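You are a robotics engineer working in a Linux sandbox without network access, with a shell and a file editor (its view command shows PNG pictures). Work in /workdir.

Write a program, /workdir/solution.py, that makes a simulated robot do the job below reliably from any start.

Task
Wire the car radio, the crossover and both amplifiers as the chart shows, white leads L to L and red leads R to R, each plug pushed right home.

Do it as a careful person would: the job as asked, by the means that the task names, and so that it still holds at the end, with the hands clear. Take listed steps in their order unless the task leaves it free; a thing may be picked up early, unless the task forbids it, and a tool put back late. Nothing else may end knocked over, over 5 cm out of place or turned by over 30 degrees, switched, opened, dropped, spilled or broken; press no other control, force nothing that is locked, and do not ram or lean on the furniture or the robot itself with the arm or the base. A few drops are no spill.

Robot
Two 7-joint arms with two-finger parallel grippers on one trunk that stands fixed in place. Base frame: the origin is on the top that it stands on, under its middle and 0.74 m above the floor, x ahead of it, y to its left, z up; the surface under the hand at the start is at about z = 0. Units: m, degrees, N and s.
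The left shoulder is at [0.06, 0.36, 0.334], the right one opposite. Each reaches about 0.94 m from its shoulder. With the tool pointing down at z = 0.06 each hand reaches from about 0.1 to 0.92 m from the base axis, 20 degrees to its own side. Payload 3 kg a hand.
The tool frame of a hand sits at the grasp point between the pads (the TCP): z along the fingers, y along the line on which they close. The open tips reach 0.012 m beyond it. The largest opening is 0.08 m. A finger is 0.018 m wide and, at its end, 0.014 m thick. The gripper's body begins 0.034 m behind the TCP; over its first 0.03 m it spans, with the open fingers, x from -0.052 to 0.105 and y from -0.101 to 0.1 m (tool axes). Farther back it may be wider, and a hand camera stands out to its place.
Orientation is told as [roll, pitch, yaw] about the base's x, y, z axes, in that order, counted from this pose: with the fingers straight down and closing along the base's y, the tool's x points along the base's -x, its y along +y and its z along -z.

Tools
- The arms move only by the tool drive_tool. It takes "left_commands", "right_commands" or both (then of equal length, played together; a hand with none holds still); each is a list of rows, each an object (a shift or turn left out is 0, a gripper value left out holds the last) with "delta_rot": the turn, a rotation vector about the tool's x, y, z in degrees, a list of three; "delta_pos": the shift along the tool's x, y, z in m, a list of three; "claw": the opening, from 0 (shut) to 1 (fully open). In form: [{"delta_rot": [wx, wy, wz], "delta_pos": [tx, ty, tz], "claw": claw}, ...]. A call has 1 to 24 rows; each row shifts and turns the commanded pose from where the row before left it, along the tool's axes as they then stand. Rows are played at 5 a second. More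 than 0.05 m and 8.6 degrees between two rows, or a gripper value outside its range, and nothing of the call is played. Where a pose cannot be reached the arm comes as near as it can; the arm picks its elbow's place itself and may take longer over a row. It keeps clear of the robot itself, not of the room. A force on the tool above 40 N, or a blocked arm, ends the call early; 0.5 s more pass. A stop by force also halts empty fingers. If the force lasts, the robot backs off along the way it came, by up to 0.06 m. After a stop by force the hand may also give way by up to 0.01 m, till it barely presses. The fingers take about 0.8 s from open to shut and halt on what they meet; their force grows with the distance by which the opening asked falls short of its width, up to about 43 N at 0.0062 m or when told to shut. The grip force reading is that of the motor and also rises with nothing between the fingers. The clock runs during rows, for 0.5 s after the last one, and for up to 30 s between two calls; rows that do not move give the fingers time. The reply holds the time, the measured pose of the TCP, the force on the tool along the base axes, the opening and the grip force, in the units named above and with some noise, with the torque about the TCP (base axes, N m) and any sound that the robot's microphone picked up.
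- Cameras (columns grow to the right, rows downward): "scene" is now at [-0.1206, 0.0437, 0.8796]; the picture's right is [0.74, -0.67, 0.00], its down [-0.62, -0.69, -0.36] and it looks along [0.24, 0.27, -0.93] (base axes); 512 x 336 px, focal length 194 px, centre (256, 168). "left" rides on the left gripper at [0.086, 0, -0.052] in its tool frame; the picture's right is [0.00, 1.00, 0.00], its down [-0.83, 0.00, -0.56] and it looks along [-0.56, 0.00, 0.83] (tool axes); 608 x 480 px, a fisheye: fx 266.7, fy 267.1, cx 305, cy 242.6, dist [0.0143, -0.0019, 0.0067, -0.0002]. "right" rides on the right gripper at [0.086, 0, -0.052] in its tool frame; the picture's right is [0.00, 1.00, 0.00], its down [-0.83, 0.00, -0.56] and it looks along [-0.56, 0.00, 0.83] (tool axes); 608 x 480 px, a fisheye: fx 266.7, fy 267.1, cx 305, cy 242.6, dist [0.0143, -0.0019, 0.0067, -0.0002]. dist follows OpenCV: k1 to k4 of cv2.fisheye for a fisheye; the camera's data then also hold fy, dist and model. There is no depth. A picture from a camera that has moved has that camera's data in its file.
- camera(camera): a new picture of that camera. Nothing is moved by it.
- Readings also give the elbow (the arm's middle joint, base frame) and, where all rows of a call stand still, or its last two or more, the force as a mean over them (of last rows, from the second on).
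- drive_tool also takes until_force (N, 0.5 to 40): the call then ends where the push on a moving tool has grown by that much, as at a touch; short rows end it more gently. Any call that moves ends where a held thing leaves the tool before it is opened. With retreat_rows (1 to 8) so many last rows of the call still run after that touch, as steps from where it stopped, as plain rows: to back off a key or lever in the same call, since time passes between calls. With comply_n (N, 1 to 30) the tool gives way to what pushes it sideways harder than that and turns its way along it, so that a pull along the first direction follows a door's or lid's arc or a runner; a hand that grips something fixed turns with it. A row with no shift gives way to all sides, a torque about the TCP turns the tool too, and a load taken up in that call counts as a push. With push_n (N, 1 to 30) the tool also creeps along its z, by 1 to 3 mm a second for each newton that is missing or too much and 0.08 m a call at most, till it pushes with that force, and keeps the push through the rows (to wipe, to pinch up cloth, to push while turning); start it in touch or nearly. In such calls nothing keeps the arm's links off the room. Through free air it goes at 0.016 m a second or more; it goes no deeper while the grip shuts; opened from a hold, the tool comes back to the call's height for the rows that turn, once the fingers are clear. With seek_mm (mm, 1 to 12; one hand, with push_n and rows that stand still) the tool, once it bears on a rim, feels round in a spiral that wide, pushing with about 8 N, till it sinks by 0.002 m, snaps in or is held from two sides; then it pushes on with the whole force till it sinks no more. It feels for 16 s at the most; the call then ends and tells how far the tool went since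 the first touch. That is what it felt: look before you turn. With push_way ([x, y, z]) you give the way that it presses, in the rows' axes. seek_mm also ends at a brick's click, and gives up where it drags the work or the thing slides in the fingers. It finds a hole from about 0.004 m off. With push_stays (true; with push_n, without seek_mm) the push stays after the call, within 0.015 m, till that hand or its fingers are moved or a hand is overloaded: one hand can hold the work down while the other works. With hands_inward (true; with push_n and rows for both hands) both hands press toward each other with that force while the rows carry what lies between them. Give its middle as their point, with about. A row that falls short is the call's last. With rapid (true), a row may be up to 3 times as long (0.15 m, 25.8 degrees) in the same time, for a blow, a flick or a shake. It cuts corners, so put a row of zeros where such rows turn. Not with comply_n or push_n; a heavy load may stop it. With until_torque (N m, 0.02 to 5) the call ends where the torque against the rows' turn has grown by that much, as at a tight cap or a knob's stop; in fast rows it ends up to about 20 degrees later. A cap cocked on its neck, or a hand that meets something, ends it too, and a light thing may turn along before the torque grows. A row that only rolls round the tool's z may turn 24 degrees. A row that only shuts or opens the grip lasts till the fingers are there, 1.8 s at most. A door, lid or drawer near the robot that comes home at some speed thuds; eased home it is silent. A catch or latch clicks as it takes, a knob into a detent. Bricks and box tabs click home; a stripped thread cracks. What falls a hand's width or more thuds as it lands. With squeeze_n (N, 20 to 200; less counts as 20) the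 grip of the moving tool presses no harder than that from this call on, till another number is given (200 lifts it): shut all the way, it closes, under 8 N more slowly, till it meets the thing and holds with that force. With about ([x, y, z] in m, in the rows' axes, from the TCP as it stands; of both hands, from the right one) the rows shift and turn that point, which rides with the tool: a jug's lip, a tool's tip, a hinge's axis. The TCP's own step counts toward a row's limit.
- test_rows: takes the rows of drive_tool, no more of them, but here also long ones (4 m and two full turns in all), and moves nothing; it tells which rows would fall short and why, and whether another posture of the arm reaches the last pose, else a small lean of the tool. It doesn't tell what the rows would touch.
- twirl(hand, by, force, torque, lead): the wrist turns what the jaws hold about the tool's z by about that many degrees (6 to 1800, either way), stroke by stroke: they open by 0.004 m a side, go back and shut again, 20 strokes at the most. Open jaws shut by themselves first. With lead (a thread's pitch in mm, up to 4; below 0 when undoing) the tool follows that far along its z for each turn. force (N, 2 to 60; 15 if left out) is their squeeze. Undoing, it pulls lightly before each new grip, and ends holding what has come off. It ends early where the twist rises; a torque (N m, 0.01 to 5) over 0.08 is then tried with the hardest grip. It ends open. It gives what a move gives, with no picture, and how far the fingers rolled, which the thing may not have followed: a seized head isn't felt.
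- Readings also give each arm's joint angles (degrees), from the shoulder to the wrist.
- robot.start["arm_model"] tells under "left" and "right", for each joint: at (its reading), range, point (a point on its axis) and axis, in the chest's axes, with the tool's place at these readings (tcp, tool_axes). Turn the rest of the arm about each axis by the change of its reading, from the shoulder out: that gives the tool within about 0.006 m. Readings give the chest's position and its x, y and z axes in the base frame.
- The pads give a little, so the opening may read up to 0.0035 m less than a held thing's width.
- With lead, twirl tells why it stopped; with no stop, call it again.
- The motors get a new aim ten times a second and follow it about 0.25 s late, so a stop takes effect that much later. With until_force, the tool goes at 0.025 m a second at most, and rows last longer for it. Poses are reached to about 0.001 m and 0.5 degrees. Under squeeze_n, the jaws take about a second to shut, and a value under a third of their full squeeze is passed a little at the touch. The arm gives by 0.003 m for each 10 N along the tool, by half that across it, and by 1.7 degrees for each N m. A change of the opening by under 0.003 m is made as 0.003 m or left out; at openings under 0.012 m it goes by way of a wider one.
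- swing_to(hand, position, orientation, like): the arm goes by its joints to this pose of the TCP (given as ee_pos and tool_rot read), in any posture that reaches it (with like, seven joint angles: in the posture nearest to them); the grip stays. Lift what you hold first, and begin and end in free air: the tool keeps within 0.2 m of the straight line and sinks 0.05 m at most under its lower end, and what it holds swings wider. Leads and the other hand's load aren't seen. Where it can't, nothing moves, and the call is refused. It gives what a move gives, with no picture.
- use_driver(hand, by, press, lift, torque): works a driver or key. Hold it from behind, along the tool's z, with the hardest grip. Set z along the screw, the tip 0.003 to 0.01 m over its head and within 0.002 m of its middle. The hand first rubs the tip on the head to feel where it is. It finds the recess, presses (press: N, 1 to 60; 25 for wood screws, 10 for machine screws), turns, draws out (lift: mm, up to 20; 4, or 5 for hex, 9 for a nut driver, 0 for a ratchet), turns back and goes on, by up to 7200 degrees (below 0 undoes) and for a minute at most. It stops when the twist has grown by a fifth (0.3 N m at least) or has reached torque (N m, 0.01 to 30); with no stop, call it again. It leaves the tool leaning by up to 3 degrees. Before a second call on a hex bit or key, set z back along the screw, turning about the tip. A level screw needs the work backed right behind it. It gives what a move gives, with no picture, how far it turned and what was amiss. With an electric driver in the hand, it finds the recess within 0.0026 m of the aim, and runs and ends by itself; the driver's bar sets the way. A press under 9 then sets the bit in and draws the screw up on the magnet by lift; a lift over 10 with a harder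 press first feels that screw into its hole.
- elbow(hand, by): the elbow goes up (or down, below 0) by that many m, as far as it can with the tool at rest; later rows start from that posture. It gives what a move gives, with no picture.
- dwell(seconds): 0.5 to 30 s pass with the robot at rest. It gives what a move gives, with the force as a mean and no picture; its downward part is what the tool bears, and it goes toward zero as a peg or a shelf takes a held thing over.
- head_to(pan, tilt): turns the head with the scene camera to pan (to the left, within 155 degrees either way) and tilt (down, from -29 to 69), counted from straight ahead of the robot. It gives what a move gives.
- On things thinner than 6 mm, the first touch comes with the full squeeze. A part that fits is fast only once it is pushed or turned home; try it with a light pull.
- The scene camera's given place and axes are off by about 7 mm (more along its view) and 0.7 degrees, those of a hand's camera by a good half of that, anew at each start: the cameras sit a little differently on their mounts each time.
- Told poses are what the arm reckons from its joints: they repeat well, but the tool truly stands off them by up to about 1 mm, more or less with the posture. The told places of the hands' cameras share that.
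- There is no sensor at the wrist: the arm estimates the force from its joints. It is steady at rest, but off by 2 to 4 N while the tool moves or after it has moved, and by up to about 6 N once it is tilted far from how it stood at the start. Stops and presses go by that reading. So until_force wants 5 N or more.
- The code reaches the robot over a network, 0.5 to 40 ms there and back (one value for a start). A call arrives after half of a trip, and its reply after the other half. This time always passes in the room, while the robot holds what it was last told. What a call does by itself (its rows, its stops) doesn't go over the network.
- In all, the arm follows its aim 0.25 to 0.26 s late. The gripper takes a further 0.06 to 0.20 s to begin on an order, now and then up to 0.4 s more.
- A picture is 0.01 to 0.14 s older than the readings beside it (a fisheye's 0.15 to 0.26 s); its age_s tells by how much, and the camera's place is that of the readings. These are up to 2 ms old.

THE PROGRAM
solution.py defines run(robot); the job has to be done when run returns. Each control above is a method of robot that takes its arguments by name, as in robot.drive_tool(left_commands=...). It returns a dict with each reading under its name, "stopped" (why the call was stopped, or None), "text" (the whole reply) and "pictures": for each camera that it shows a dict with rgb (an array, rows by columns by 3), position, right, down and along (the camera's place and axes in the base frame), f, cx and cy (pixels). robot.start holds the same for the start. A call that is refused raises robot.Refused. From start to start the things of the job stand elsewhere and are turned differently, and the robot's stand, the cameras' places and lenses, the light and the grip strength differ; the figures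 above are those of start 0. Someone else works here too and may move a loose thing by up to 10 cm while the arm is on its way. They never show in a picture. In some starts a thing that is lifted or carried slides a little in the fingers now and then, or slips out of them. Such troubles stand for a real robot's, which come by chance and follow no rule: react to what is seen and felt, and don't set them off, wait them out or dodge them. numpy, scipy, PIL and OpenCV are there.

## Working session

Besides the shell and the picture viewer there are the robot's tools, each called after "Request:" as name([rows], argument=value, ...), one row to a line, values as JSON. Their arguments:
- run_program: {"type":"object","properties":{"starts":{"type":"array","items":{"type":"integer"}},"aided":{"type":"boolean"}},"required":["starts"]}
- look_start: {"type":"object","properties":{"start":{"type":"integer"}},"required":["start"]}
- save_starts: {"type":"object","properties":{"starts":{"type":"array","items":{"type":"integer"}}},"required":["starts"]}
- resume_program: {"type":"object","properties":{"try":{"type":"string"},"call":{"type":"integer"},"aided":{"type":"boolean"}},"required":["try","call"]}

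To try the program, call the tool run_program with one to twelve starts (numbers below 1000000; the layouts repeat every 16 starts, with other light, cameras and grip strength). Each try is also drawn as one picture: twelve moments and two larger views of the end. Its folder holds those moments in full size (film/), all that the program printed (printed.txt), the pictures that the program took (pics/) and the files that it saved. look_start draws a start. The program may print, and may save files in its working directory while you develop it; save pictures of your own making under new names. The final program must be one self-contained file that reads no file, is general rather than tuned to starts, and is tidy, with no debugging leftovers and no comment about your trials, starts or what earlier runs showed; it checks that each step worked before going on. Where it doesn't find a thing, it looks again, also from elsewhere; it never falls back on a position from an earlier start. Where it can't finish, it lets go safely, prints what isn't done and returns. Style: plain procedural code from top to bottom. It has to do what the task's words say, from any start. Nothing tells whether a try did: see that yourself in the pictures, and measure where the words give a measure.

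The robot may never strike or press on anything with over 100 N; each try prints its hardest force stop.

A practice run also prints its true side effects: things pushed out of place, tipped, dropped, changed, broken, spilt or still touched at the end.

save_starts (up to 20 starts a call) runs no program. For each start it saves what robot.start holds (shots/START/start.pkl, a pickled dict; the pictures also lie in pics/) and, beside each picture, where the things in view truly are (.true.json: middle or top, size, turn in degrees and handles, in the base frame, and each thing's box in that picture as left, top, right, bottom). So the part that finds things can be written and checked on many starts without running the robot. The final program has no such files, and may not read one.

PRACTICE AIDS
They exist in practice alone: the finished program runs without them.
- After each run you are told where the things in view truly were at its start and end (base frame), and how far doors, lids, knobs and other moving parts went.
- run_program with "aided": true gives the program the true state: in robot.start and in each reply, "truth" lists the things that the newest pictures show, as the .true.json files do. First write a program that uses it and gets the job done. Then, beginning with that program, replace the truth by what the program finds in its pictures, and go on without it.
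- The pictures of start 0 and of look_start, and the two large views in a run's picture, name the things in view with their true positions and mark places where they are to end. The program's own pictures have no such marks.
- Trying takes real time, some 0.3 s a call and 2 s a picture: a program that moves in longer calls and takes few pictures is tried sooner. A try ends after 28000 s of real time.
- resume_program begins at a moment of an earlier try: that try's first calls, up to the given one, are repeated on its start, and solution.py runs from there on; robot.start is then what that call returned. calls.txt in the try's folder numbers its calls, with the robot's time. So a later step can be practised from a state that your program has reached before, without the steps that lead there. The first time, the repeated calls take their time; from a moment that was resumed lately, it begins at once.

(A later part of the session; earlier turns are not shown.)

```bash
cd /workdir; cat src/70_planning.py
```

```text
# ---------------------------------------------------------------- what is in the way

def outline_of(lead):
    """The lead's traced lines, each from the tip of a plug on along the cord."""
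    return [np.vstack([patch(end["spot"][None], (25, 0), (0,))[0], end["cord"][:, :3]]) for end in lead["ends"] if end]


def drawn(views, lines, width):
    """A map with these lines on it."""
    image = np.zeros(views[0]["clutter"].shape, np.uint8)
    cells = [np.round((line[:, :2] - views[0]["corner"]) * 1000).astype(np.int32)[:, ::-1].copy() for line in lines]
    return cv2.polylines(image, cells, False, 1, width)


def distance_map(taken):
    return np.minimum(cv2.distanceTransform(1 - taken, cv2.DIST_L2, 3) / 1000.0, 1.0)


def is_anchored(lead):
    return any(end and end["socket"] for end in lead["ends"])


def map_obstacles(views, leads):
    """Give each lead maps of what a finger could come down on, and of how far away the other leads are."""
    lines = [line for lead in leads for line in outline_of(lead)]
    lifted = [line[k:k + 2] for line in lines for k in range(len(line) - 1) if line[k, 2] > RAISED - 0.003]
    clutter = np.maximum(ramp(level_map(views, "clutter", 0.007), 0.45, 0.8), drawn(views, lifted, 4)).astype(np.float32)
    for lead in leads:
        others = [other for other in leads if other is not lead]
        lead.update({"corner": views[0]["corner"], "clutter": clutter})
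        for name, group in (("to others", others), ("to anchored", filter(is_anchored, others))):
            lead[name] = distance_map(drawn(views, [line for other in group for line in outline_of(other)], 1))
        unexplained = (clutter > 0.6) & (drawn(views, outline_of(lead), 19) == 0)
        lead["room"] = np.minimum(lead["to others"], distance_map(unexplained.astype(np.uint8)))


def around(lead, name, points):
    return read_map(lead[name], lead["corner"], points)


def gap_to_standing(points):
    """How far each of these points lies, seen from above, from the nearest plug that stands in a socket."""
    gaps = np.ones(points.shape[:-1])
    for socket in S["plugged"]:
        offset = points - socket_place(socket)[0]
        gaps = np.minimum(gaps, np.hypot(np.minimum(offset[..., 0] + 0.032, 0.0), offset[..., 1]) - PLUG_RADIUS)
    return gaps


def hand_outline(opening):
    """Points on the fingers and on the underside of the hand, in the tool's axes."""
    fingers = [(x, side * (opening / 2 + thick), z) for x in (-0.009, 0.009) for side in (-1, 1)
               for thick, z in ((0.014, 0.012), (0.020, -0.018), (0.024, -0.034))]
    body = [(side * x, y, z) for side in (-1, 1) for x, z in ((0.022, -0.034), (0.031, -0.044))
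            for y in np.linspace(-0.101, 0.101, 15)]
    return np.array(fingers + body + [(x, y, -0.045) for x in (0.06, 0.105) for y in (-0.03, 0.03)])


def hand_clearance(poses, opening):
    """How far the hand stays from the units, the arms' bases and the head's post at each pose."""
    points = poses[:, None, :3] + hand_outline(opening) @ np.swapaxes(axes_of(poses), 1, 2)
    gaps = [np.linalg.norm(points[..., :2] - centre, axis=-1) - radius
            for centre, radius in ((HEAD_POST, 0.078), (SHOULDER["left"], 0.10), (SHOULDER["right"], 0.10))]
    for unit, (x, y, _) in S["units"].items():
        _, width, height = UNITS[unit]["size"]
        gaps.append(np.max([x - 0.002 - points[..., 0], np.abs(points[..., 1] - y) - width / 2 - 0.01,
                            points[..., 2] - height], axis=0))
    return np.min(gaps, axis=(0, 2))


def reach_margin(hand, poses):
    """How far inside the arm's comfortable reach each pose lies, judged by the wrist's place and turn."""
    along, flange = axes_of(poses)[..., 2], flange_of(poses)
    from_shoulder = flange - [*SHOULDER[hand], SHOULDER_HEIGHT]
    outward = from_shoulder * [1.0, 1.0, 0.0]
    outward -= (outward * along).sum(axis=1, keepdims=True) * along
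    wrist = from_shoulder - 0.088 * outward / np.linalg.norm(outward, axis=1, keepdims=True)
    return np.min([0.708 - np.linalg.norm(wrist, axis=1), np.linalg.norm(wrist[:, :2], axis=1) - 0.205,
                   np.linalg.norm(flange[:, :2] - SHOULDER[OTHER[hand]], axis=1) - 0.188,
                   (155.0 - np.abs(poses[:, 5] - wrist_middle(hand, poses))) / 500.0,
                   S["units"]["crossover"][1] + 0.44 - poses[:, 1]], axis=0)


# ---------------------------------------------------------------- choosing a grip

def grip_poses(kind, spot, styles):
    """The poses that grip at this spot, with the fingers just off the table at the least, and how far below the TCP they hold.

    A style is the shift along the plug or cord, the turn from its heading, the pitch and the roll.
    """
    shift, turn, pitch, roll = styles.T
    poses = np.column_stack([spot[:2] + shift[:, None] * unit_vector(spot[3]), np.zeros(len(styles)), roll, pitch, spot[3] + turn])
    downward = -axes_of(poses)[:, 2]
    poses[:, 2] = np.maximum(np.abs(downward) @ [0.009, OPENING[kind] / 2 + 0.014, 0.012] + 0.0005, spot[2] + 0.005)
    below = (poses[:, 2] - spot[2]) / downward[:, 2]
    poses[:, :2] -= below[:, None] * axes_of(poses)[:, :2, 2]
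    return poses, below


def grounded(kind, spot):
    """The spot, set on the table unless it is plainly above it."""
    return np.array([*spot[:2], spot[2] - 0.002 if spot[2] > RAISED else RADIUS[kind], spot[3]])


def grip_styles(kind):
    """The styles of grip that are tried, and what speaks against each."""
    if kind == "plug":
        choices = ((0.0, -0.004), (0, 10, -10, 20, -20), (0, -9, 12, 24), (0, 2.5, -2.5, 5, -5, 8, -8))
    else:
        choices = ((0.0,), (0, 15, -15, 30, -30), (0, -9, 12, 24), (0,))
    styles = np.array(list(itertools.product(*choices)), float)
    costs = np.abs(styles) @ [40.0, 0.02, 0.04, 0.08]
    return np.vstack([styles, styles * [1, 1, -1, 1] + [0, 180, 0, 0]]), np.concatenate([costs, costs + 0.15])


def grips_at(lead, kind, spot):
    """The best grips on a plug or a cord at this spot: for each hand and each way round, an upright and a leaning one."""
    spot = grounded(kind, spot)
    styles, costs = grip_styles(kind)
    poses, below = grip_poses(kind, spot, styles)
    middles = poses[:, [0, 1, 2, 5]]
    aside = np.arange(1.0, 500 * OPENING[kind] + 16.0, 2.0)
    under_fingers = patch(middles, np.arange(-10.0, 11.0, 2.0), np.concatenate([aside, -aside]))
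    foreign = np.abs((under_fingers[..., :2] - spot[:2]) @ unit_vector(spot[3] + 90.0)) > RADIUS[kind] + 0.0045
    clutter = 4.0 * (around(lead, "clutter", under_fingers) * foreign).sum(axis=1)
    widest = 500 * OPENING[kind] + 21.0
    usable = ((clutter < 45) & (hand_clearance(poses, OPENING[kind]) > 0.0005) & ((below < 0.0105) | (kind == "cord"))
              & (gap_to_standing(patch(middles, (-9, 0, 9), np.linspace(-widest, widest, 9))).min(axis=1) > 0.001))
    lifted = patch(spot[None], range(-30, 27, 4) if kind == "plug" else range(-16, 17, 4), (0,))
    usable &= gap_to_standing(lifted).min() > 0.004
    costs = (costs + 0.03 * clutter + 0.6 * ramp(around(lead, "to others", lifted).min(), 0.012, 0.005)
             + 3.0 * ramp(around(lead, "to anchored", lifted).min(), 0.014, 0.006) + 0.8 * (spot[2] > PLUG_RADIUS))
    reverse, upright = styles[:, 1] > 90, (np.abs(styles[:, 2]) < 15) & (kind == "plug")
    grips = []
    for hand in HANDS:
        poses[:, 5] = wrist_middle(hand, poses) + wrap(poses[:, 5] - wrist_middle(hand, poses))
        margin = reach_margin(hand, poses)
        totals = costs + ramp(margin, 0.03, 0.0) * 0.3
        for failed_hand, pose, weight in S["failures"]:
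            alike = (np.linalg.norm(poses[:, :2] - pose[:2], axis=1) < 0.015) & (failed_hand in (hand, None))
            totals = totals + alike * weight * (1.0 + (np.abs(wrap(poses[:, 3:] - pose[3:])).max(axis=1) < 8))
        for group in (upright & reverse, upright & ~reverse, ~upright & reverse, ~upright & ~reverse):
            allowed = np.flatnonzero(usable & group & (margin > 0) & (totals < 8.0))
            if len(allowed):
                best = allowed[totals[allowed].argmin()]
                grips.append({"hand": hand, "kind": kind, "spot": spot, "style": styles[best], "cost": totals[best],
                              "pose": poses[best].copy(), "upright": upright[best], "reverse": reverse[best], "behind": 0.0})
    return grips


# ---------------------------------------------------------------- choosing what to do next

def socket_pose(hand, socket, hold, gap):
    """The pose that holds the plug in line with the socket, with its tip this far from the mouth.

    The hold tells where the plug lies in the tool's axes, whether it points backward, and the pitch at which it is level.
    """
    mouth, yaw = socket_place(socket)
    pose = make_pose(hand, mouth, yaw + 180.0 * hold["reverse"], hold["pitch"])
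    pose[:3] -= (BODY_TO_TIP + gap) * np.array([*unit_vector(yaw), 0.0]) + axes_of(pose) @ hold["place"]
    return pose


def home_pose(hand, socket, reverse, pitch=0.0):
    """The pose at which a plug in a plain grip is home in the socket, or None if the hand cannot get there."""
    hold = {"place": np.array([0.0, 0.0, 0.0065]), "reverse": reverse, "pitch": pitch}
    pose = socket_pose(hand, socket, hold, BODY_TO_MOUTH - BODY_TO_TIP)
    return pose if min(reach_margin(hand, pose[None])[0], hand_clearance(pose[None], OPENING["plug"])[0]) > 0.002 else None


def finished_loop(socket):
    """The line along which a lead will lie once it joins this socket to its partner."""
    first, second = socket_place(socket)[0], socket_place(partner_of(socket))[0]
    angles = np.linspace(0.0, np.pi, 60)[:, None]
    depth = 0.29 - 0.375 * np.linalg.norm(second - first)
    return (first + second) / 2 + np.cos(angles) * (first - second) / 2 - np.sin(angles) * [depth, 0.0, 0.0]


def cover(line, spots):
    """How badly a cord along this line would cover plugs at these spots: from 0 to 2."""
    distances = np.linalg.norm(spots[:, None, :2] - line[:, :2], axis=-1).min(axis=1)
    return ramp(distances, 0.05, 0.02) * (1.0 + ramp(front_line() - spots[:, 0], 0.13, 0.07))


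def turns_for(lead, sockets):
    """How far to turn each end on the way to its socket, so that no loop is left in the cord."""
    turns = [wrap(-end["spot"][3]) if end else 0.0 for end in lead["ends"]]
    if lead["cost"] < LOST_CORD:
        first, second = lead["ends"]
        headings = np.concatenate([[first["spot"][3] + 180.0], first["cord"][:, 3], [second["spot"][3]]])
        wanted = 180.0 * np.sign(socket_place(sockets[0])[0][1] - socket_place(sockets[1])[0][1])
        spare = 360.0 * np.round((wrap(np.diff(headings)).sum() - turns[0] + turns[1] - wanted) / 360.0)
        if second["socket"] or (not first["socket"] and abs(turns[0] + spare) < abs(turns[1] - spare)):
            turns[0] += spare
        else:
            turns[1] -= spare
    return turns


def plugging_plans(job):
    """The ways to take the job's plug straight to its socket."""
    plans = []
    for grip in job["end"]["grips"] if job["end"] else ():
        hand, pose = grip["hand"], grip["pose"]
        home = home_pose(hand, job["socket"], grip["reverse"], pose[4]) if grip["upright"] else None
        if home is not None:
            goal = home - [0.02, 0, 0, 0, 0, 0]
            cost = (grip["cost"] + 3.0 * (abs(goal[5] - pose[5] - job["turn"]) > 180) + 0.5 * abs(goal[1] - SHOULDER[hand][1])
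                    + 0.5 * S["misses"].count((hand, job["socket"])))
            plans.append({"job": job, "grip": grip, "above": raised(goal, HOVER_HEIGHT), "goal": goal, "cost": cost, "plugs in": True})
    return plans


def detour(leads, lead, sockets):
    """How much farther the free leads of a colour must be carried in all if this one goes to these sockets."""
    def y_of(places):
        return np.mean([place[1] for place in places])

    free = [other for other in leads if other["colour"] == lead["colour"] and not is_anchored(other) and any(other["ends"])]
    links = [link for link in CHART if not any((pair, lead["colour"]) in S["plugged"] for pair in link)]
    totals = {True: [], False: []}
    for order in itertools.permutations(links):
        total = sum((y_of([end["spot"] for end in other["ends"] if end]) - y_of([socket_place((pair, "red"))[0] for pair in link])) ** 2
                    for other, link in zip(free, order))
        totals[any(other is lead and sockets[0][0] in link for other, link in zip(free, order))].append(total)
    return min(totals[True], default=0.0) - min(totals[True] + totals[False])


def harm_to(lead, course):
    """How badly the lead's loose plugs would be covered by the other lead of this course."""
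    return sum(cover(course["loop"], end["spot"][None])[0] for end in lead["ends"] if end and not end["socket"])


def courses(leads):
    """The ways to wire one more lead, the best first. Each has a job for every end that is not yet in its socket.

    A lead that is begun is finished first. Of the others, those come first that would be covered rather than cover.
    """
    found = []
    for lead, link, way in itertools.product(leads, CHART, (1, -1)):
        ends, sockets = lead["ends"], [(pair, lead["colour"]) for pair in link[::way]]
        jobs = [{"lead": lead, "end": end, "other": other, "socket": socket, "turn": turn}
                for end, other, socket, turn in zip(ends, ends[::-1], sockets, turns_for(lead, sockets)) if socket not in S["plugged"]]
        if not (jobs and any(ends) and all((end and end["socket"]) == (socket if socket in S["plugged"] else None)
                                           for end, socket in zip(ends, sockets))):
            continue
        for job in jobs:
            job["plans"] = plugging_plans(job)
            job["effort"] = min([plan["cost"] for plan in job["plans"]] + [4.0])
        cost = sum(0.2 * job["effort"] + 0.008 * abs(job["turn"]) for job in jobs) + 0.01 * lead["cost"]
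        if not is_anchored(lead):
            cost += 30.0 + 60.0 * detour(leads, lead, sockets)
        found.append({"lead": lead, "jobs": jobs, "cost": cost, "loop": finished_loop(sockets[0])})
    found.sort(key=lambda course: course["cost"])
    best = [next((course for course in found if course["lead"] is lead), None) for lead in leads]
    for course in found:
        course["rivals"] = [other for other in best if other and other["lead"] is not course["lead"]]
        course["cost"] += sum(harm_to(other["lead"], course) - harm_to(course["lead"], other) for other in course["rivals"])
    return sorted(found, key=lambda course: course["cost"])


def spot_badness(job, spots, turns, keep_off):
    """How far each spot is from one where the job's plug is easily taken and turned to its socket; 0 at best."""
    reach = np.full(len(spots), -1.0)
    for hand, reverse in itertools.product(HANDS, (False, True)):
        goal = home_pose(hand, job["socket"], reverse)
        if goal is not None:
            poses = np.column_stack([spots[:, :2], np.tile([0.0125, 0.0, 0.0], (len(spots), 1)), goal[5] - turns])
            reach = np.maximum(reach, reach_margin(hand, poses))
    corners = patch(spots, (-30, 30), (-100, -50, 0, 50, 100))[..., :2]
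    robot = np.min([np.linalg.norm(corners - centre, axis=-1).min(axis=1) for centre in (HEAD_POST, *SHOULDER.values())], axis=0)
    room = around(job["lead"], "room", patch(spots, (-24, -12, 0, 12, 22), (-14, 0, 14))).min(axis=1)
    far = np.linalg.norm(spots[:, :2] - socket_place(partner_of(job["socket"]))[0][:2], axis=1)
    badness = (np.maximum(0.03 - reach, 0.0) / 0.04 + np.maximum(0.125 - robot, 0.0) / 0.03 + 1.5 * ramp(room, 0.025, 0.0)
               + np.maximum(corners[..., 0].max(axis=1) + 0.012 - front_line(), 0.0) / 0.06
               + 1.5 * ramp(spots[:, 0], front_line() - 0.07, front_line()) + 0.5 * ramp(far, 0.32, 0.42) + 0.002 * np.abs(turns))
    return badness + sum(cover(line, spots) for line in keep_off)


def trailing(spots, slack, starts, goals):
    """Where plugs end that trail on this length of cord while the hand goes from the starts to the goals."""
    spots = np.array(np.broadcast_to(spots, (len(goals), 4)))
    for share in np.linspace(0.0, 1.0, 8):
        offset = spots[:, :2] - (starts + share * (goals - starts))[:, :2]
        pull = np.maximum(np.linalg.norm(offset, axis=1) - slack, 0.0)
        spots[:, :2] -= pull[:, None] * unit_vector(heading_of(offset))
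        spots[:, 3] += wrap(heading_of(offset) - spots[:, 3]) * (1.0 - np.exp(-pull / 0.03))
    return spots


def leash(job, grip):
    """The point at which the job's lead is held by a socket and how far the grip may go from it, or None."""
    if job["other"] and job["other"]["socket"]:
        return cord_start(job["other"]["spot"])[:3], CORD_LENGTH - grip["behind"] - 0.035
    return None


def best_shift(job, fellow, grip, spot, keep_off):
    """Where to take this grip so that the plug at this spot comes to lie well: a list of one plan, or of none.

    A plug that is taken by its cord is lifted till it hangs free, set on the table and laid over by a sloping move.
    """
    hand, pose, behind = grip["hand"], grip["pose"], grip["behind"]
    heading = spot[3] + (behind > 0) * wrap(heading_of(spot[:2] - grip["spot"][:2]) - spot[3])
    x, y, turn = np.array(list(itertools.product(np.arange(0.14, 0.345, 0.02), spot[1] + np.arange(-0.30, 0.31, 0.02), range(-150, 151, 30)))).T
    spots = np.column_stack([x, y, np.full(len(x), PLUG_RADIUS), heading + turn])
    height = max(behind + 0.045, HOVER_HEIGHT)
    aboves, goals = (np.column_stack([spots[:, :2] - back * unit_vector(spots[:, 3]), np.tile([z, 0.0, pose[4]], (len(x), 1)), pose[5] + turn])
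                     for back, z in ((min(behind, 0.03), height), (0.95 * behind, 0.021)))
    usable = (np.minimum(reach_margin(hand, goals), reach_margin(hand, aboves)) > 0.005) & (goals[:, 0] > 0.10)
    usable &= np.linalg.norm(spots[:, :2] - spot[:2], axis=1) + np.abs(spots[:, 3] - spot[3]) / 2000 > 0.025
    tether = leash(job, grip)
    if tether:
        usable &= np.linalg.norm(goals[:, :3] - tether[0], axis=1) < tether[1]
    usable[usable] = hand_clearance(goals[usable], OPENING["plug"]) > 0.004 if usable.any() else False
    spots, aboves, goals, turn = spots[usable], aboves[usable], goals[usable], turn[usable]
    if len(goals) == 0:
        return []
    costs = (spot_badness(job, spots, job["turn"] + spot[3] - spots[:, 3], keep_off) + 2.0 * np.linalg.norm(spots[:, :2] - spot[:2], axis=1)
             + 0.002 * np.abs(turn) + 0.3 * ramp(around(job["lead"], "room", goals[:, None, :2])[:, 0], 0.025, 0.0))
    if tether:
        costs += 15.0 * np.maximum(np.linalg.norm(aboves[:, :3] - tether[0], axis=1) - tether[1], 0.0)
    elif job["other"]:
        before, rest = job["other"]["spot"], CORD_LENGTH + 0.036 - behind
        after = trailing(trailing(before, np.sqrt(max(rest ** 2 - height ** 2, 0.0)), pose, aboves), 0.95 * rest, aboves, goals)
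        costs += ramp(np.linalg.norm(after[:, :2] - spots[:, :2], axis=1), 0.055, 0.03)
        if fellow:
            both = np.vstack([before, after])
            badness = spot_badness(fellow, both, wrap(-both[:, 3]), keep_off)
            costs += 0.7 * (badness[1:] - min(badness[0], 1.0))
    best = costs.argmin()
    return [{"job": job, "grip": grip, "above": aboves[best], "goal": goals[best], "cost": 1.0 + grip["cost"] + costs[best],
             "plugs in": False, "expect": spots[best]}]


def shifting_plans(course, job, keep_off=()):
    """The ways to bring the job's end of a lead into the open: by its plug, by its cord or by the lead's other plug."""
    if job["end"]:
        spot, cord, grips = job["end"]["spot"], job["end"]["cord"] + [0.0, 0.0, 0.0, 180.0], list(job["end"]["grips"])
    else:
        spot, cord, grips = job["other"]["cord"][-1], job["other"]["cord"][::-1], []
    farther = [(grip, 0.023 + k * CORD_STEP) for k in range(3, min(len(cord), 76), 2) for grip in grips_at(job["lead"], "cord", cord[k])]
    farther += [(grip, CORD_LENGTH + 0.036) for grip in (job["other"] or {}).get("grips", ())]
    grips += [dict(grip, cost=grip["cost"] + 0.3 + 3.0 * behind, behind=behind) for grip, behind in farther]
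    fellow = next((other for other in course["jobs"] if other is not job), None)
    chosen = []
    for grip in sorted(grips, key=lambda grip: grip["cost"]):
        if not any((other["hand"], other["reverse"]) == (grip["hand"], grip["reverse"])
                   and abs(other["behind"] - grip["behind"]) < 0.035 for other in chosen):
            chosen.append(grip)
    return [plan for grip in chosen[:14] for plan in best_shift(job, fellow, grip, spot, keep_off)]


def clearing_plans(course):
    """The ways to take other plugs from close to the fronts, where this course's lead would cover them."""
    return [dict(plan, clears=True) for other in course["rivals"] for job in other["jobs"]
            if job["end"] and cover(course["loop"], job["end"]["spot"][None])[0] > 1.15
            for plan in shifting_plans(other, job, [course["loop"]]) if plan["cost"] < 5.0]


def plans_for(course):
    """What could be done next on this course, the best first."""
    jobs, plans = course["jobs"], []
    for job in jobs:
        rest = [other for other in jobs if other is not job]
        line = np.linspace(socket_place(job["socket"])[0], socket_place(job["socket"])[0] - [0.11, 0.0, 0.0], 12)
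        after = sum(2.0 * max(other["effort"] - 1.5, 0.0) for other in rest)
        after += sum(cover(line, other["end"]["spot"][None])[0] + ramp(np.linalg.norm(other["end"]["spot"][:2] - line[0, :2]), 0.34, 0.44)
                     for other in rest if other["end"])
        plans += [dict(plan, cost=plan["cost"] + after) for plan in job["plans"]]
    if min([plan["cost"] for plan in plans], default=9.0) > 1.8:
        for job in jobs:
            if job["effort"] > 1.5 or all(other["effort"] <= 1.5 for other in jobs):
                plans += shifting_plans(course, job)
    plans.sort(key=lambda plan: plan["cost"])
    if plans and plans[0]["plugs in"] and not is_anchored(course["lead"]) and S["clearings"] < 8:
        return sorted(clearing_plans(course), key=lambda plan: plan["cost"])[:3] + plans
    return plans
```

```bash
cd /workdir; cat src/80_acting.py
```

```text
# ---------------------------------------------------------------- handling

def holds(hand, kind):
    return HELD_WIDTH[kind][0] < reading(hand, "width") < HELD_WIDTH[kind][1]


def let_go(hand, kind):
    """Open the fingers a little and lift them straight off."""
    drive(hand, [{"claw": OPENING[kind] / 0.08}])
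    here = pose_of(hand)
    move(hand, [raised(here, max(here[2], HOVER_HEIGHT))], step=0.025)


def note_failure(grip, weight, either_hand=True):
    S["failures"].append((None if either_hand else grip["hand"], grip["pose"], weight))


def carrying_route(plan, start, above):
    """Poses that lift a lead from the start and bring it to the pose above its goal, without pulling at a socket."""
    grip = plan["grip"]
    lifted = raised(start, above[2])
    poses, tether = np.array([lifted] + route(grip["hand"], lifted, above)), leash(plan["job"], grip)
    if tether:
        offsets = poses[:, :3] - tether[0]
        poses[:, :3] = tether[0] + offsets * np.minimum(1.0, tether[1] / np.linalg.norm(offsets, axis=1, keepdims=True))
    return list(poses)


def first_in_reach(plans):
    """The first of the plans that the robot says it can follow, with the other hand out of its way."""
    for plan in plans:
        grip, above, goal = plan["grip"], plan["above"], plan["goal"]
        hand, pose = grip["hand"], grip["pose"]
        make_room(hand, [pose[1], above[1], goal[1]])
        if in_reach(hand, route(hand, pose_of(hand), raised(pose, HOVER_HEIGHT)) + [pose] + carrying_route(plan, pose, above) + [goal]):
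            return plan
        log("not in reach", hand, pose.round(3), goal.round(3))
        note_failure(grip, 0.7, either_hand=False)
    return None


def spot_from_close(grip, colour):
    """The spot to grip as the hovering hand sees it, or None if the thing is no longer there."""
    spot = grip["spot"]
    view = table_view(photograph(grip["hand"]), spot[:2] - 0.09, (0.18, 0.18))
    if grip["kind"] == "plug":
        for _ in range(4):
            spot, score = settled([view], colour, spot, 0.0)
        log("close score %.2f" % score)
        return spot if score > 0.35 else None
    offsets = np.array(list(itertools.product(np.arange(-0.008, 0.0081, 0.0005), range(-15, 16, 5))))
    spots = spot + offsets @ [[*unit_vector(spot[3] + 90.0), 0.0, 0.0], [0.0, 0.0, 0.0, 1.0]]
    along = np.arange(-12, 13, 3)
    scores = (look_up(view, colour, patch(spots, along, (-1.5, 0, 1.5))).mean(axis=1)
              - 0.5 * look_up(view, colour, patch(spots, along, (-4.5, 4.5))).mean(axis=1) - 15.0 * np.abs(offsets[:, 0]))
    log("close score %.2f" % scores.max())
    return spots[scores.argmax()] if scores.max() > 0.35 else None


def close_on(hand, kind, pose):
    """Come down to the pose with care and shut the fingers; True if they hold a thing of this kind."""
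    move(hand, [raised(pose, pose[2] + 0.02)], step=0.025)
    move(hand, [pose], step=0.006, until_force=10)
    miss = pose_of(hand) - pose
    if miss[2] < (0.003 if kind == "plug" else 0.0015):
        drive(hand, [{"claw": 0.0}], squeeze_n=200 if kind == "plug" else 20)
        if holds(hand, kind):
            return True
    log("no grip", miss.round(4), reading(hand, "width"), S["reply"]["stopped"])
    let_go(hand, kind)
    return False


def take(grip, colour):
    """Look again from close by and grip; the hold that this gives, or None."""
    hand, kind = grip["hand"], grip["kind"]
    if not move(hand, route(hand, pose_of(hand), raised(grip["pose"], grip["spot"][2] + 0.085)), opening=OPENING[kind]):
        log("hover not reached", S["reply"]["stopped"], pose_of(hand).round(3))
        note_failure(grip, 1.0, either_hand=False)
        return None
    spot = spot_from_close(grip, colour)
    if spot is not None:
        pose = grip_poses(kind, spot, grip["style"][None])[0][0]
        if close_on(hand, kind, make_pose(hand, pose[:3], *pose[:2:-1])):
            here = pose_of(hand)
            log("took", kind, "moved by", ((spot - grip["spot"]) * [1000, 1000, 1000, 1]).round(1), reading(hand, "width"))
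            return {"place": axes_of(here).T @ (spot[:3] - here[:3]) * [1, 0, 1], "reverse": grip["reverse"], "pitch": here[4], "from": here}
    note_failure(grip, 0.8)
    return None


def carry(plan, above, goal):
    """Bring what the hand holds over the other leads and down to the goal; True if it is still held there."""
    hand, kind = plan["grip"]["hand"], plan["grip"]["kind"]
    arrived = move(hand, carrying_route(plan, pose_of(hand), above), step=0.03) and holds(hand, kind) and move(hand, [goal], step=0.02)
    if not arrived:
        log("carry ended", S["reply"]["stopped"], pose_of(hand).round(3), reading(hand, "width"))
    return arrived and holds(hand, kind)


def set_down(hand, kind):
    """Lower what the hand may still hold over the open table, and let go."""
    here = pose_of(hand)
    if holds(hand, kind) and here[2] > 0.026:
        low = in_the_open(hand, raised(here, 0.021))
        low[0] = min(low[0], front_line() - 0.06 - 0.06 * abs(np.sin(np.radians(low[5]))))
        move(hand, [raised(low, here[2]), raised(low, 0.04)], step=0.02)
        move(hand, [low], step=0.006, until_force=10)
    let_go(hand, kind)


def shift_lead(plan):
    grip = plan["grip"]
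    S["clearings"] += "clears" in plan
    if take(grip, plan["job"]["lead"]["colour"]):
        carry(plan, plan["above"], plan["goal"])
        set_down(grip["hand"], grip["kind"])
        note_failure(grip, 0.3)


def push_on(hand, socket):
    """Push the held plug on in short steps till it bears hard, and ease off again."""
    mouth, yaw = socket_place(socket)
    forward = np.array([*unit_vector(yaw), 0.0])
    way = axes_of(pose_of(hand)).T @ forward
    drive(hand, [{}, {}])
    at_rest, travel = np.array(reading(hand, "force")), [pose_of(hand)[:3] @ forward]
    trace = []
    for _ in range(13):
        drive(hand, [{"delta_pos": (0.002 * way).tolist()}, {}, {}])
        force = (at_rest - reading(hand, "force")) @ forward
        travel.append(pose_of(hand)[:3] @ forward)
        trace.append("%.1f:%d%s" % (1000 * (travel[-1] - mouth @ forward), force, "*" * ("snap" in S["heard"])))
        stuck = len(travel) > 2 and travel[-1] - travel[-3] < 0.0005
        if force > 21 or (force > 10 and (stuck or "snap" in S["heard"])) or S["reply"]["stopped"] or travel[-1] > mouth @ forward - 0.011:
            break
    log("push", *trace)
    if not S["reply"]["stopped"]:
        drive(hand, [{"delta_pos": ((travel[-1] - travel[0] - 0.002 * (len(travel) - 1)) * way).tolist()}])


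def push_home(hand, socket, hold):
    """Set the pin on the socket and push, feeling round for the hole if need be; True if the plug snapped in."""
    S["heard"] = ""
    for lift, feel in ((0.0, False), (0.0, True), (0.005, True), (-0.004, True)):
        ready = socket_pose(hand, socket, hold, 0.002) + [0.0, 0.0, lift, 0.0, 0.0, 0.0]
        for step in (0.005, 0.002):
            move(hand, [ready], step=step)
        if feel:
            way = axes_of(ready).T @ [*unit_vector(socket_place(socket)[1]), 0.0]
            drive(hand, [{}, {}, {}], push_n=10, push_way=way.tolist(), seek_mm=6)
            log("seek", S["reply"].get("heard"), ((pose_of(hand) - ready)[:3] * 1000).round(1), (S["reply"]["stopped"] or "")[:110])
        push_on(hand, socket)
        if "snap" in S["heard"] or not holds(hand, "plug"):
            break
        back = pose_of(hand)
        back[0] = ready[0] - 0.006
        move(hand, [back], step=0.005)
    return "snap" in S["heard"]


def plug_in(plan):
    """Take a plug to its socket and push it home; if it will not go in, put it back where it lay."""
    hand, socket = plan["grip"]["hand"], plan["job"]["socket"]
    hold = take(plan["grip"], socket[1])
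    if hold is None:
        return
    before = socket_pose(hand, socket, hold, 0.012)
    if carry(plan, raised(before, HOVER_HEIGHT), before):
        note(hand, hold, socket)
        snapped = push_home(hand, socket, hold)
        if snapped or not holds(hand, "plug"):
            S["plugged"].append(socket)
            S["sure"] += [socket] * snapped
            let_go(hand, "plug")
            return
        S["misses"].append((hand, socket))
        carry(plan, raised(hold["from"], HOVER_HEIGHT), raised(hold["from"], 0.021))
    note_failure(plan["grip"], 0.4, either_hand=False)
    set_down(hand, "plug")


def take_standing(socket, gap):
    """Grip the plug that stands this far out of its socket; the hand that holds it, or None."""
    hands = sorted(HANDS, key=lambda hand: abs(socket_place(socket)[0][1] - SHOULDER[hand][1]))
    for hand, reverse in itertools.product(hands, (False, True)):
        home = home_pose(hand, socket, reverse)
        if home is not None:
            pose = home - [gap, 0.0, 0.0, 0.0, 0.0, 0.0]
            make_room(hand, [pose[1]])
            if move(hand, route(hand, pose_of(hand), raised(pose, HOVER_HEIGHT)), opening=OPENING["plug"]):
                return hand if close_on(hand, "plug", pose) else None
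    return None


def reseat(socket, gap):
    """Push a plug that stands out of its socket home again."""
    S["reseated"].append(socket)
    hand = take_standing(socket, gap)
    if hand:
        S["heard"] = ""
        push_on(hand, socket)
        S["sure"] += [socket] * ("snap" in S["heard"])
        let_go(hand, "plug")


def unplug(socket):
    """Draw a plug out of its socket and lay it down in front of it."""
    S["unplugged"].append(socket)
    hand = take_standing(socket, 0.0)
    if hand:
        move(hand, [pose_of(hand) - [0.025, 0.0, 0.0, 0.0, 0.0, 0.0]], step=0.005)
        set_down(hand, "plug")
        S["plugged"].remove(socket)


# ---------------------------------------------------------------- the job

def review_sockets(views):
    """Forget the sockets that have lost their plugs; give the others whose plugs are not home, with the gaps."""
    proud, text = [], []
    for socket in list(S["plugged"]):
        gap = seat_gap(views, socket)
        text.append("%s%s:%s" % (socket[0][:3], socket[1][0], "NONE" if gap is None else "%.1f" % (1000 * gap)))
        if socket in S["sure"]:
            continue
        if gap is None:
            S["plugged"].remove(socket)
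        elif gap < 0.003:
            S["sure"].append(socket)
        elif S["reseated"].count(socket) < 2:
            proud.append((socket, gap))
    log("gaps", *text)
    return proud


def unfinished_sockets(leads):
    """The sockets whose lead does not end in the socket that the chart names, the one plugged last first."""
    wrong = [end["socket"] for lead in leads for end, other in (lead["ends"], lead["ends"][::-1])
             if end and end["socket"] and (other and other["socket"]) != partner_of(end["socket"])]
    return [socket for socket in S["plugged"][::-1] if socket in wrong]


def choose_plan(views, leads):
    """The best thing to do next that the robot can reach, or None."""
    map_obstacles(views, leads)
    for lead in leads:
        for end in lead["ends"]:
            if end and not end["socket"]:
                end["grips"] = grips_at(lead, "plug", end["spot"])
    for course in courses(leads)[:10]:
        plan = first_in_reach(plans_for(course)[:5])
        if plan:
            return plan
    return None


def wire_up():
    """Survey and act, one plug at a time; give the sockets that are not wired as the chart shows."""
    sockets = [(pair, colour) for link in CHART for pair in link for colour in COLOURS]
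    idle = 0
    for count in range(61):
        views = survey(0.025 * ((count + 1) % 3 - 1))
        proud = review_sockets(views)
        leads = trace_leads(views)
        S["pairs seen"] = [np.array([end["spot"][:2] for end in lead["ends"]]) for lead in leads if lead["margin"] > 20 and all(lead["ends"])]
        unfinished = unfinished_sockets(leads)
        wanting = [socket for socket in sockets if socket not in S["sure"] or socket not in S["plugged"] or socket in unfinished]
        if not wanting or count == 60 or idle == 5:
            show(views, leads, None)
            return wanting
        plan = None if proud else choose_plan(views, leads)
        show(views, leads, plan)
        idle = 0 if plan or proud else idle + 1
        if proud:
            reseat(*proud[0])
        elif plan and plan["plugs in"]:
            plug_in(plan)
        elif plan:
            shift_lead(plan)
        elif idle > 2 and unfinished and len(S["unplugged"]) < 5:
            unplug(unfinished[0])
            idle = 1
        else:
            S["failures"].clear()


def run(robot):
    S.update({"robot": robot, "reply": robot.start, "heard": "", "mount": {hand: np.zeros(6) for hand in HANDS}, "units": {},
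              "plugged": [], "sure": [], "reseated": [], "unplugged": [], "pairs seen": [], "failures": [], "misses": [], "clearings": 0})
    if not (find_units() and measure_sockets()):
        print("Not done: the units and their sockets were not found, so nothing is wired.")
        return
    wanting = wire_up()
    if wanting:
        print("Not done: these sockets are not wired as the chart shows:", ", ".join(" ".join(socket) for socket in wanting))
    else:
        print("All six leads are wired and every plug is home.")
```

```bash
cd /workdir; cat src/40_units.py src/60_looking.py
```

```text
# ---------------------------------------------------------------- the units and their sockets

def top_colour(unit, rgb):
    """Where the picture has the colour of this unit's top."""
    red, green, blue = np.moveaxis(cv2.GaussianBlur(rgb, (0, 0), 1.0) + 4.0, -1, 0)
    if unit == "crossover":
        return (blue > 1.2 * red) & (blue > 1.05 * green)
    if unit == "treble":
        return (red > 1.6 * green) & (blue > 0.65 * green)
    if unit == "bass":
        return (red > 1.02 * green) & (red < 1.6 * green) & (green > 1.3 * blue)
    return (red > 0.97 * green) & (red < 1.35 * green) & (blue > 0.75 * green) & (blue < 1.15 * green) & (green > 20)


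def find_top(unit, pictures, corner, extent):
    """The middle of the unit's front edge, sought in a level window, or None."""
    depth, width, height = UNITS[unit]["size"]
    pitch = 0.002
    grid = level_grid(corner, (int(extent[0] / pitch), int(extent[1] / pitch)), pitch, height)
    inner = (int(width / pitch) | 1, int(depth / pitch) | 1)
    outer = (inner[0] + 12, inner[1] + 12)
    best, place = 0.25, None
    for picture in pictures:
        mask = top_colour(unit, sample(picture, grid)).astype(np.float32)
        on, around = (cv2.boxFilter(mask, -1, size, normalize=False, borderType=cv2.BORDER_CONSTANT)
                      for size in (inner, outer))
        score = on / np.prod(inner) - 0.5 * (around - on) / (np.prod(outer) - np.prod(inner))
        slant = np.abs(grid[..., 1] - picture["position"][1]) / picture["position"][2]
        _, value, _, (column, row) = cv2.minMaxLoc(score / (1.0 + 0.5 * slant ** 2))
        if value > best:
            best, place = value, np.array([grid[row, column, 0] - depth / 2, grid[row, column, 1], 0.0])
    return place


def socket_place(socket, units=None):
    """The mouth of a socket, given as (pair, colour), and the yaw of a plug that stands in it."""
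    pair, colour = socket
    unit = next(name for name in UNITS if pair in UNITS[name]["pairs"])
    x, y, yaw = (units or S["units"])[unit]
    side = (UNITS[unit]["pairs"][pair] + SOCKET_SIDE[colour]) * unit_vector(yaw + 90.0)
    return np.array([x + side[0], y + side[1], SOCKET_HEIGHT]), yaw


def ring_match(picture, place, yaw, colour, sideways, upward):
    """How well a ring matches round this place on a front: scores, and the points they belong to."""
    pitch, half = 0.0004, 30
    ups, sides = (np.arange(-half - int(reach / pitch), half + int(reach / pitch) + 1) * pitch
                  for reach in (upward, sideways))
    points = place + sides[None, :, None] * [*unit_vector(yaw + 90.0), 0.0] + ups[:, None, None] * [0.0, 0.0, 1.0]
    rgb = sample(picture, points)
    strength = rgb[..., 0] - rgb[..., 1] if colour == "red" else rgb.min(axis=-1)
    radius = np.hypot(*np.mgrid[-half:half + 1, -half:half + 1]) * pitch
    ring = cv2.GaussianBlur(((radius < 0.008) & (radius > 0.0025)).astype(np.float32), (0, 0), 1.3)
    return cv2.matchTemplate(strength, ring, cv2.TM_CCOEFF_NORMED), points[half:-half, half:-half]


def find_ring(picture, place, yaw, colour, search):
    """The middle of the socket's ring close to this place, or None."""
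    match, points = ring_match(picture, place, yaw, colour, search, search)
    _, value, _, (column, row) = cv2.minMaxLoc(match)
    if value < 0.78 or not (0 < row < match.shape[0] - 1 and 0 < column < match.shape[1] - 1):
        return None
    up, side = ((line[0] - line[2]) / (2 * (line[0] - 2 * line[1] + line[2]) - 1e-9)
                for line in (match[row - 1:row + 2, column], match[row, column - 1:column + 2]))
    return points[row, column] + up * (points[1, 0] - points[0, 0]) + side * (points[0, 1] - points[0, 0])


def front_shift(picture, sockets, search):
    """The level shift that lays a unit's sockets best onto the rings in the picture."""
    best, shift = -1.0, None
    for ahead in np.arange(-search, search + 0.001, 0.003):
        total = 0.0
        for socket in sockets:
            place, yaw = socket_place(socket)
            match, points = ring_match(picture, place + [ahead, 0, 0], yaw, socket[1], search, 0.0013)
            total = total + match.max(axis=0)
        if total.max() > best:
            best, shift = total.max(), points[len(points) // 2, total.argmax()] - place
    return shift


def ring_sightings(pictures, search):
    """Every ring that the pictures show from close by, with its pixel."""
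    sightings = []
    for picture, unit in itertools.product(pictures, UNITS):
        picture = remounted(picture, S["mount"][picture["camera"]])
        sockets = [socket for socket in itertools.product(UNITS[unit]["pairs"], COLOURS)
                   if np.linalg.norm(socket_place((socket[0], "red"))[0] - picture["position"]) < 0.28]
        shift = front_shift(picture, sockets, search) if sockets and search else 0.0
        for socket in sockets:
            place, yaw = socket_place(socket)
            ring = find_ring(picture, place + shift, yaw, socket[1], 0.005)
            if ring is not None:
                sightings.append((picture, socket, project(picture, ring)))
    return sightings


def adjust(sightings):
    """Fit the units' places and the hand cameras' mounts to the sighted rings."""
    rough = np.concatenate([S["units"][unit] for unit in UNITS])
    spread = np.array([0.02, 0.02, 1.5] * len(UNITS) + [0.004, 0.004, 0.006, 0.007, 0.007, 0.007] * 2)
    expected = np.concatenate([rough * np.tile([1, 1, 0], len(UNITS)), np.zeros(12)])

    def unpack(values):
        return dict(zip(UNITS, values[:-12].reshape(-1, 3))), dict(zip(HANDS, values[-12:].reshape(2, 6)))

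    def misses(values):
        units, mounts = unpack(values)
        seen = [project(remounted(picture, mounts[picture["camera"]]), socket_place(socket, units)[0]) - pixel
                for picture, socket, pixel in sightings]
        return np.concatenate([*seen, 0.4 * (values - expected) / spread])

    first = np.concatenate([rough, *(S["mount"][hand] for hand in HANDS)])
    fit = least_squares(misses, first, loss="soft_l1", f_scale=0.6, x_scale=spread, max_nfev=30)
    units, mounts = unpack(fit.x)
    S["units"].update(units)
    S["mount"].update(mounts)
    errors = np.linalg.norm(fit.fun[:2 * len(sightings)].reshape(-1, 2), axis=1)
    return [sighting for sighting, error in zip(sightings, errors) if error < 1.5]



# ---------------------------------------------------------------- looking round

def lookout(hand, y, height=0.26):
    return make_pose(hand, [0.35, y, height], 0.0, 20.0)


def swing(hand, pose, like=None):
    """Go to the pose by the joints, in whatever posture reaches it; True if the hand arrived."""
    options = {} if like is None else {"like": like}
    try:
        keep(S["robot"].swing_to(hand=hand, position=pose[:3].tolist(), orientation=wrap(pose[3:]).tolist(), **options))
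    except S["robot"].Refused:
        return False
    return np.linalg.norm(pose_of(hand)[:3] - pose[:3]) < 0.01


def go_aloft(hand, goal):
    """Lift the empty hand clear and bring it to a high pose, with the elbow straight above the arm's base."""
    here = pose_of(hand)
    clear = raised(here, max(here[2], HOVER_HEIGHT))
    arrived = move(hand, [clear] + route(hand, clear, goal))
    if not arrived or abs(reading(hand, "joint angles")[2]) > 20:
        turn = -SIDE[hand] * heading_of(goal[:2] - SHOULDER[hand])
        arrived = swing(hand, goal, [turn, -15.0, 0.0, 140.0, 0.0, 35.0, turn])
    return arrived


def station(hand):
    """The y at which a hand waits and looks while the other one works."""
    return S["units"]["crossover"][1] + {"left": 0.22, "right": -0.34}[hand]


def make_room(hand, reach):
    """Take the other hand out of the way of this one, which is to go as far as these y."""
    other = OTHER[hand]
    side, middle = SIDE[other], S["units"]["crossover"][1]
    needed = min(max(side * y for y in reach) + 0.40, side * middle + {"left": 0.42, "right": 0.85}[other])
    if side * pose_of(other)[1] < needed - 0.02:
        go_aloft(other, lookout(other, side * needed))


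def find_units():
    """Find the four units from above; True if all were found."""
    pictures = []
    for shift, height in ((0.0, 0.26), (-0.14, 0.30), (0.08, 0.22)):
        goals = {"left": 0.33 + shift, "right": -0.17 + shift}
        for hand in sorted(HANDS, key=lambda hand: SIDE[hand] * (pose_of(hand)[1] - goals[hand])):
            go_aloft(hand, lookout(hand, goals[hand], height))
        pictures += [photograph(hand) for hand in HANDS]
        middle = find_top("crossover", pictures, (0.3, -0.4), (0.35, 1.1))
        if middle is not None:
            units = {unit: find_top(unit, pictures, middle[:2] - [0.05, 0.65], (0.27, 1.1)) for unit in UNITS}
            if all(place is not None for place in units.values()):
                S["units"].update(units)
                return True
    return False


def measure_sockets():
    """Look at the sockets from close by with both hands; True if every unit was measured."""
    pictures = []
    for back, height in ((0.03, 0.10), (0.05, 0.115), (0.015, 0.125)):
        x, y = S["units"]["crossover"][:2]
        for hand, stops in (("right", ((-0.12, -25), (-0.28, 25), (-0.40, -20))), ("left", ((-0.06, 25), (0.12, -25), (0.22, 20)))):
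            make_room(hand, [y + offset for offset, _ in stops])
            for offset, yaw in stops:
                if move(hand, [make_pose(hand, [x - back, y + offset, height], yaw)]):
                    pictures.append(photograph(hand))
            go_aloft(hand, lookout(hand, station(hand)))
        adjust(ring_sightings(pictures, 0.039))
        rings = adjust(ring_sightings(pictures, 0.0))
        pairs = [socket[0] for _, socket, _ in rings]
        cameras = [picture["camera"] for picture, _, _ in rings]
        if all(pairs.count(pair) >= 2 for link in CHART for pair in link) and all(cameras.count(hand) >= 8 for hand in HANDS):
            return True
    return False


def survey(shift):
    """Four views that cover the table in front of the units, taken this far to the left of their usual places."""
    middle, views = S["units"]["crossover"][1] - 0.06, []
    first = min(HANDS, key=lambda hand: abs(pose_of(hand)[1] - middle))
    second = OTHER[first]
    behind = make_pose(first, [0.22, min(middle + shift, 0.12), 0.26], 0.0, 10.0)
    make_room(first, [middle + shift, behind[1]])
    for hand, pose in ((first, behind), (first, lookout(first, middle + shift)),
                       (first, lookout(first, station(first) + shift)), (second, lookout(second, station(second) + shift))):
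        go_aloft(hand, pose)
        views.append(table_view(photograph(hand), (0.03, middle - 0.56), (0.4, 1.14)))
    return views
```

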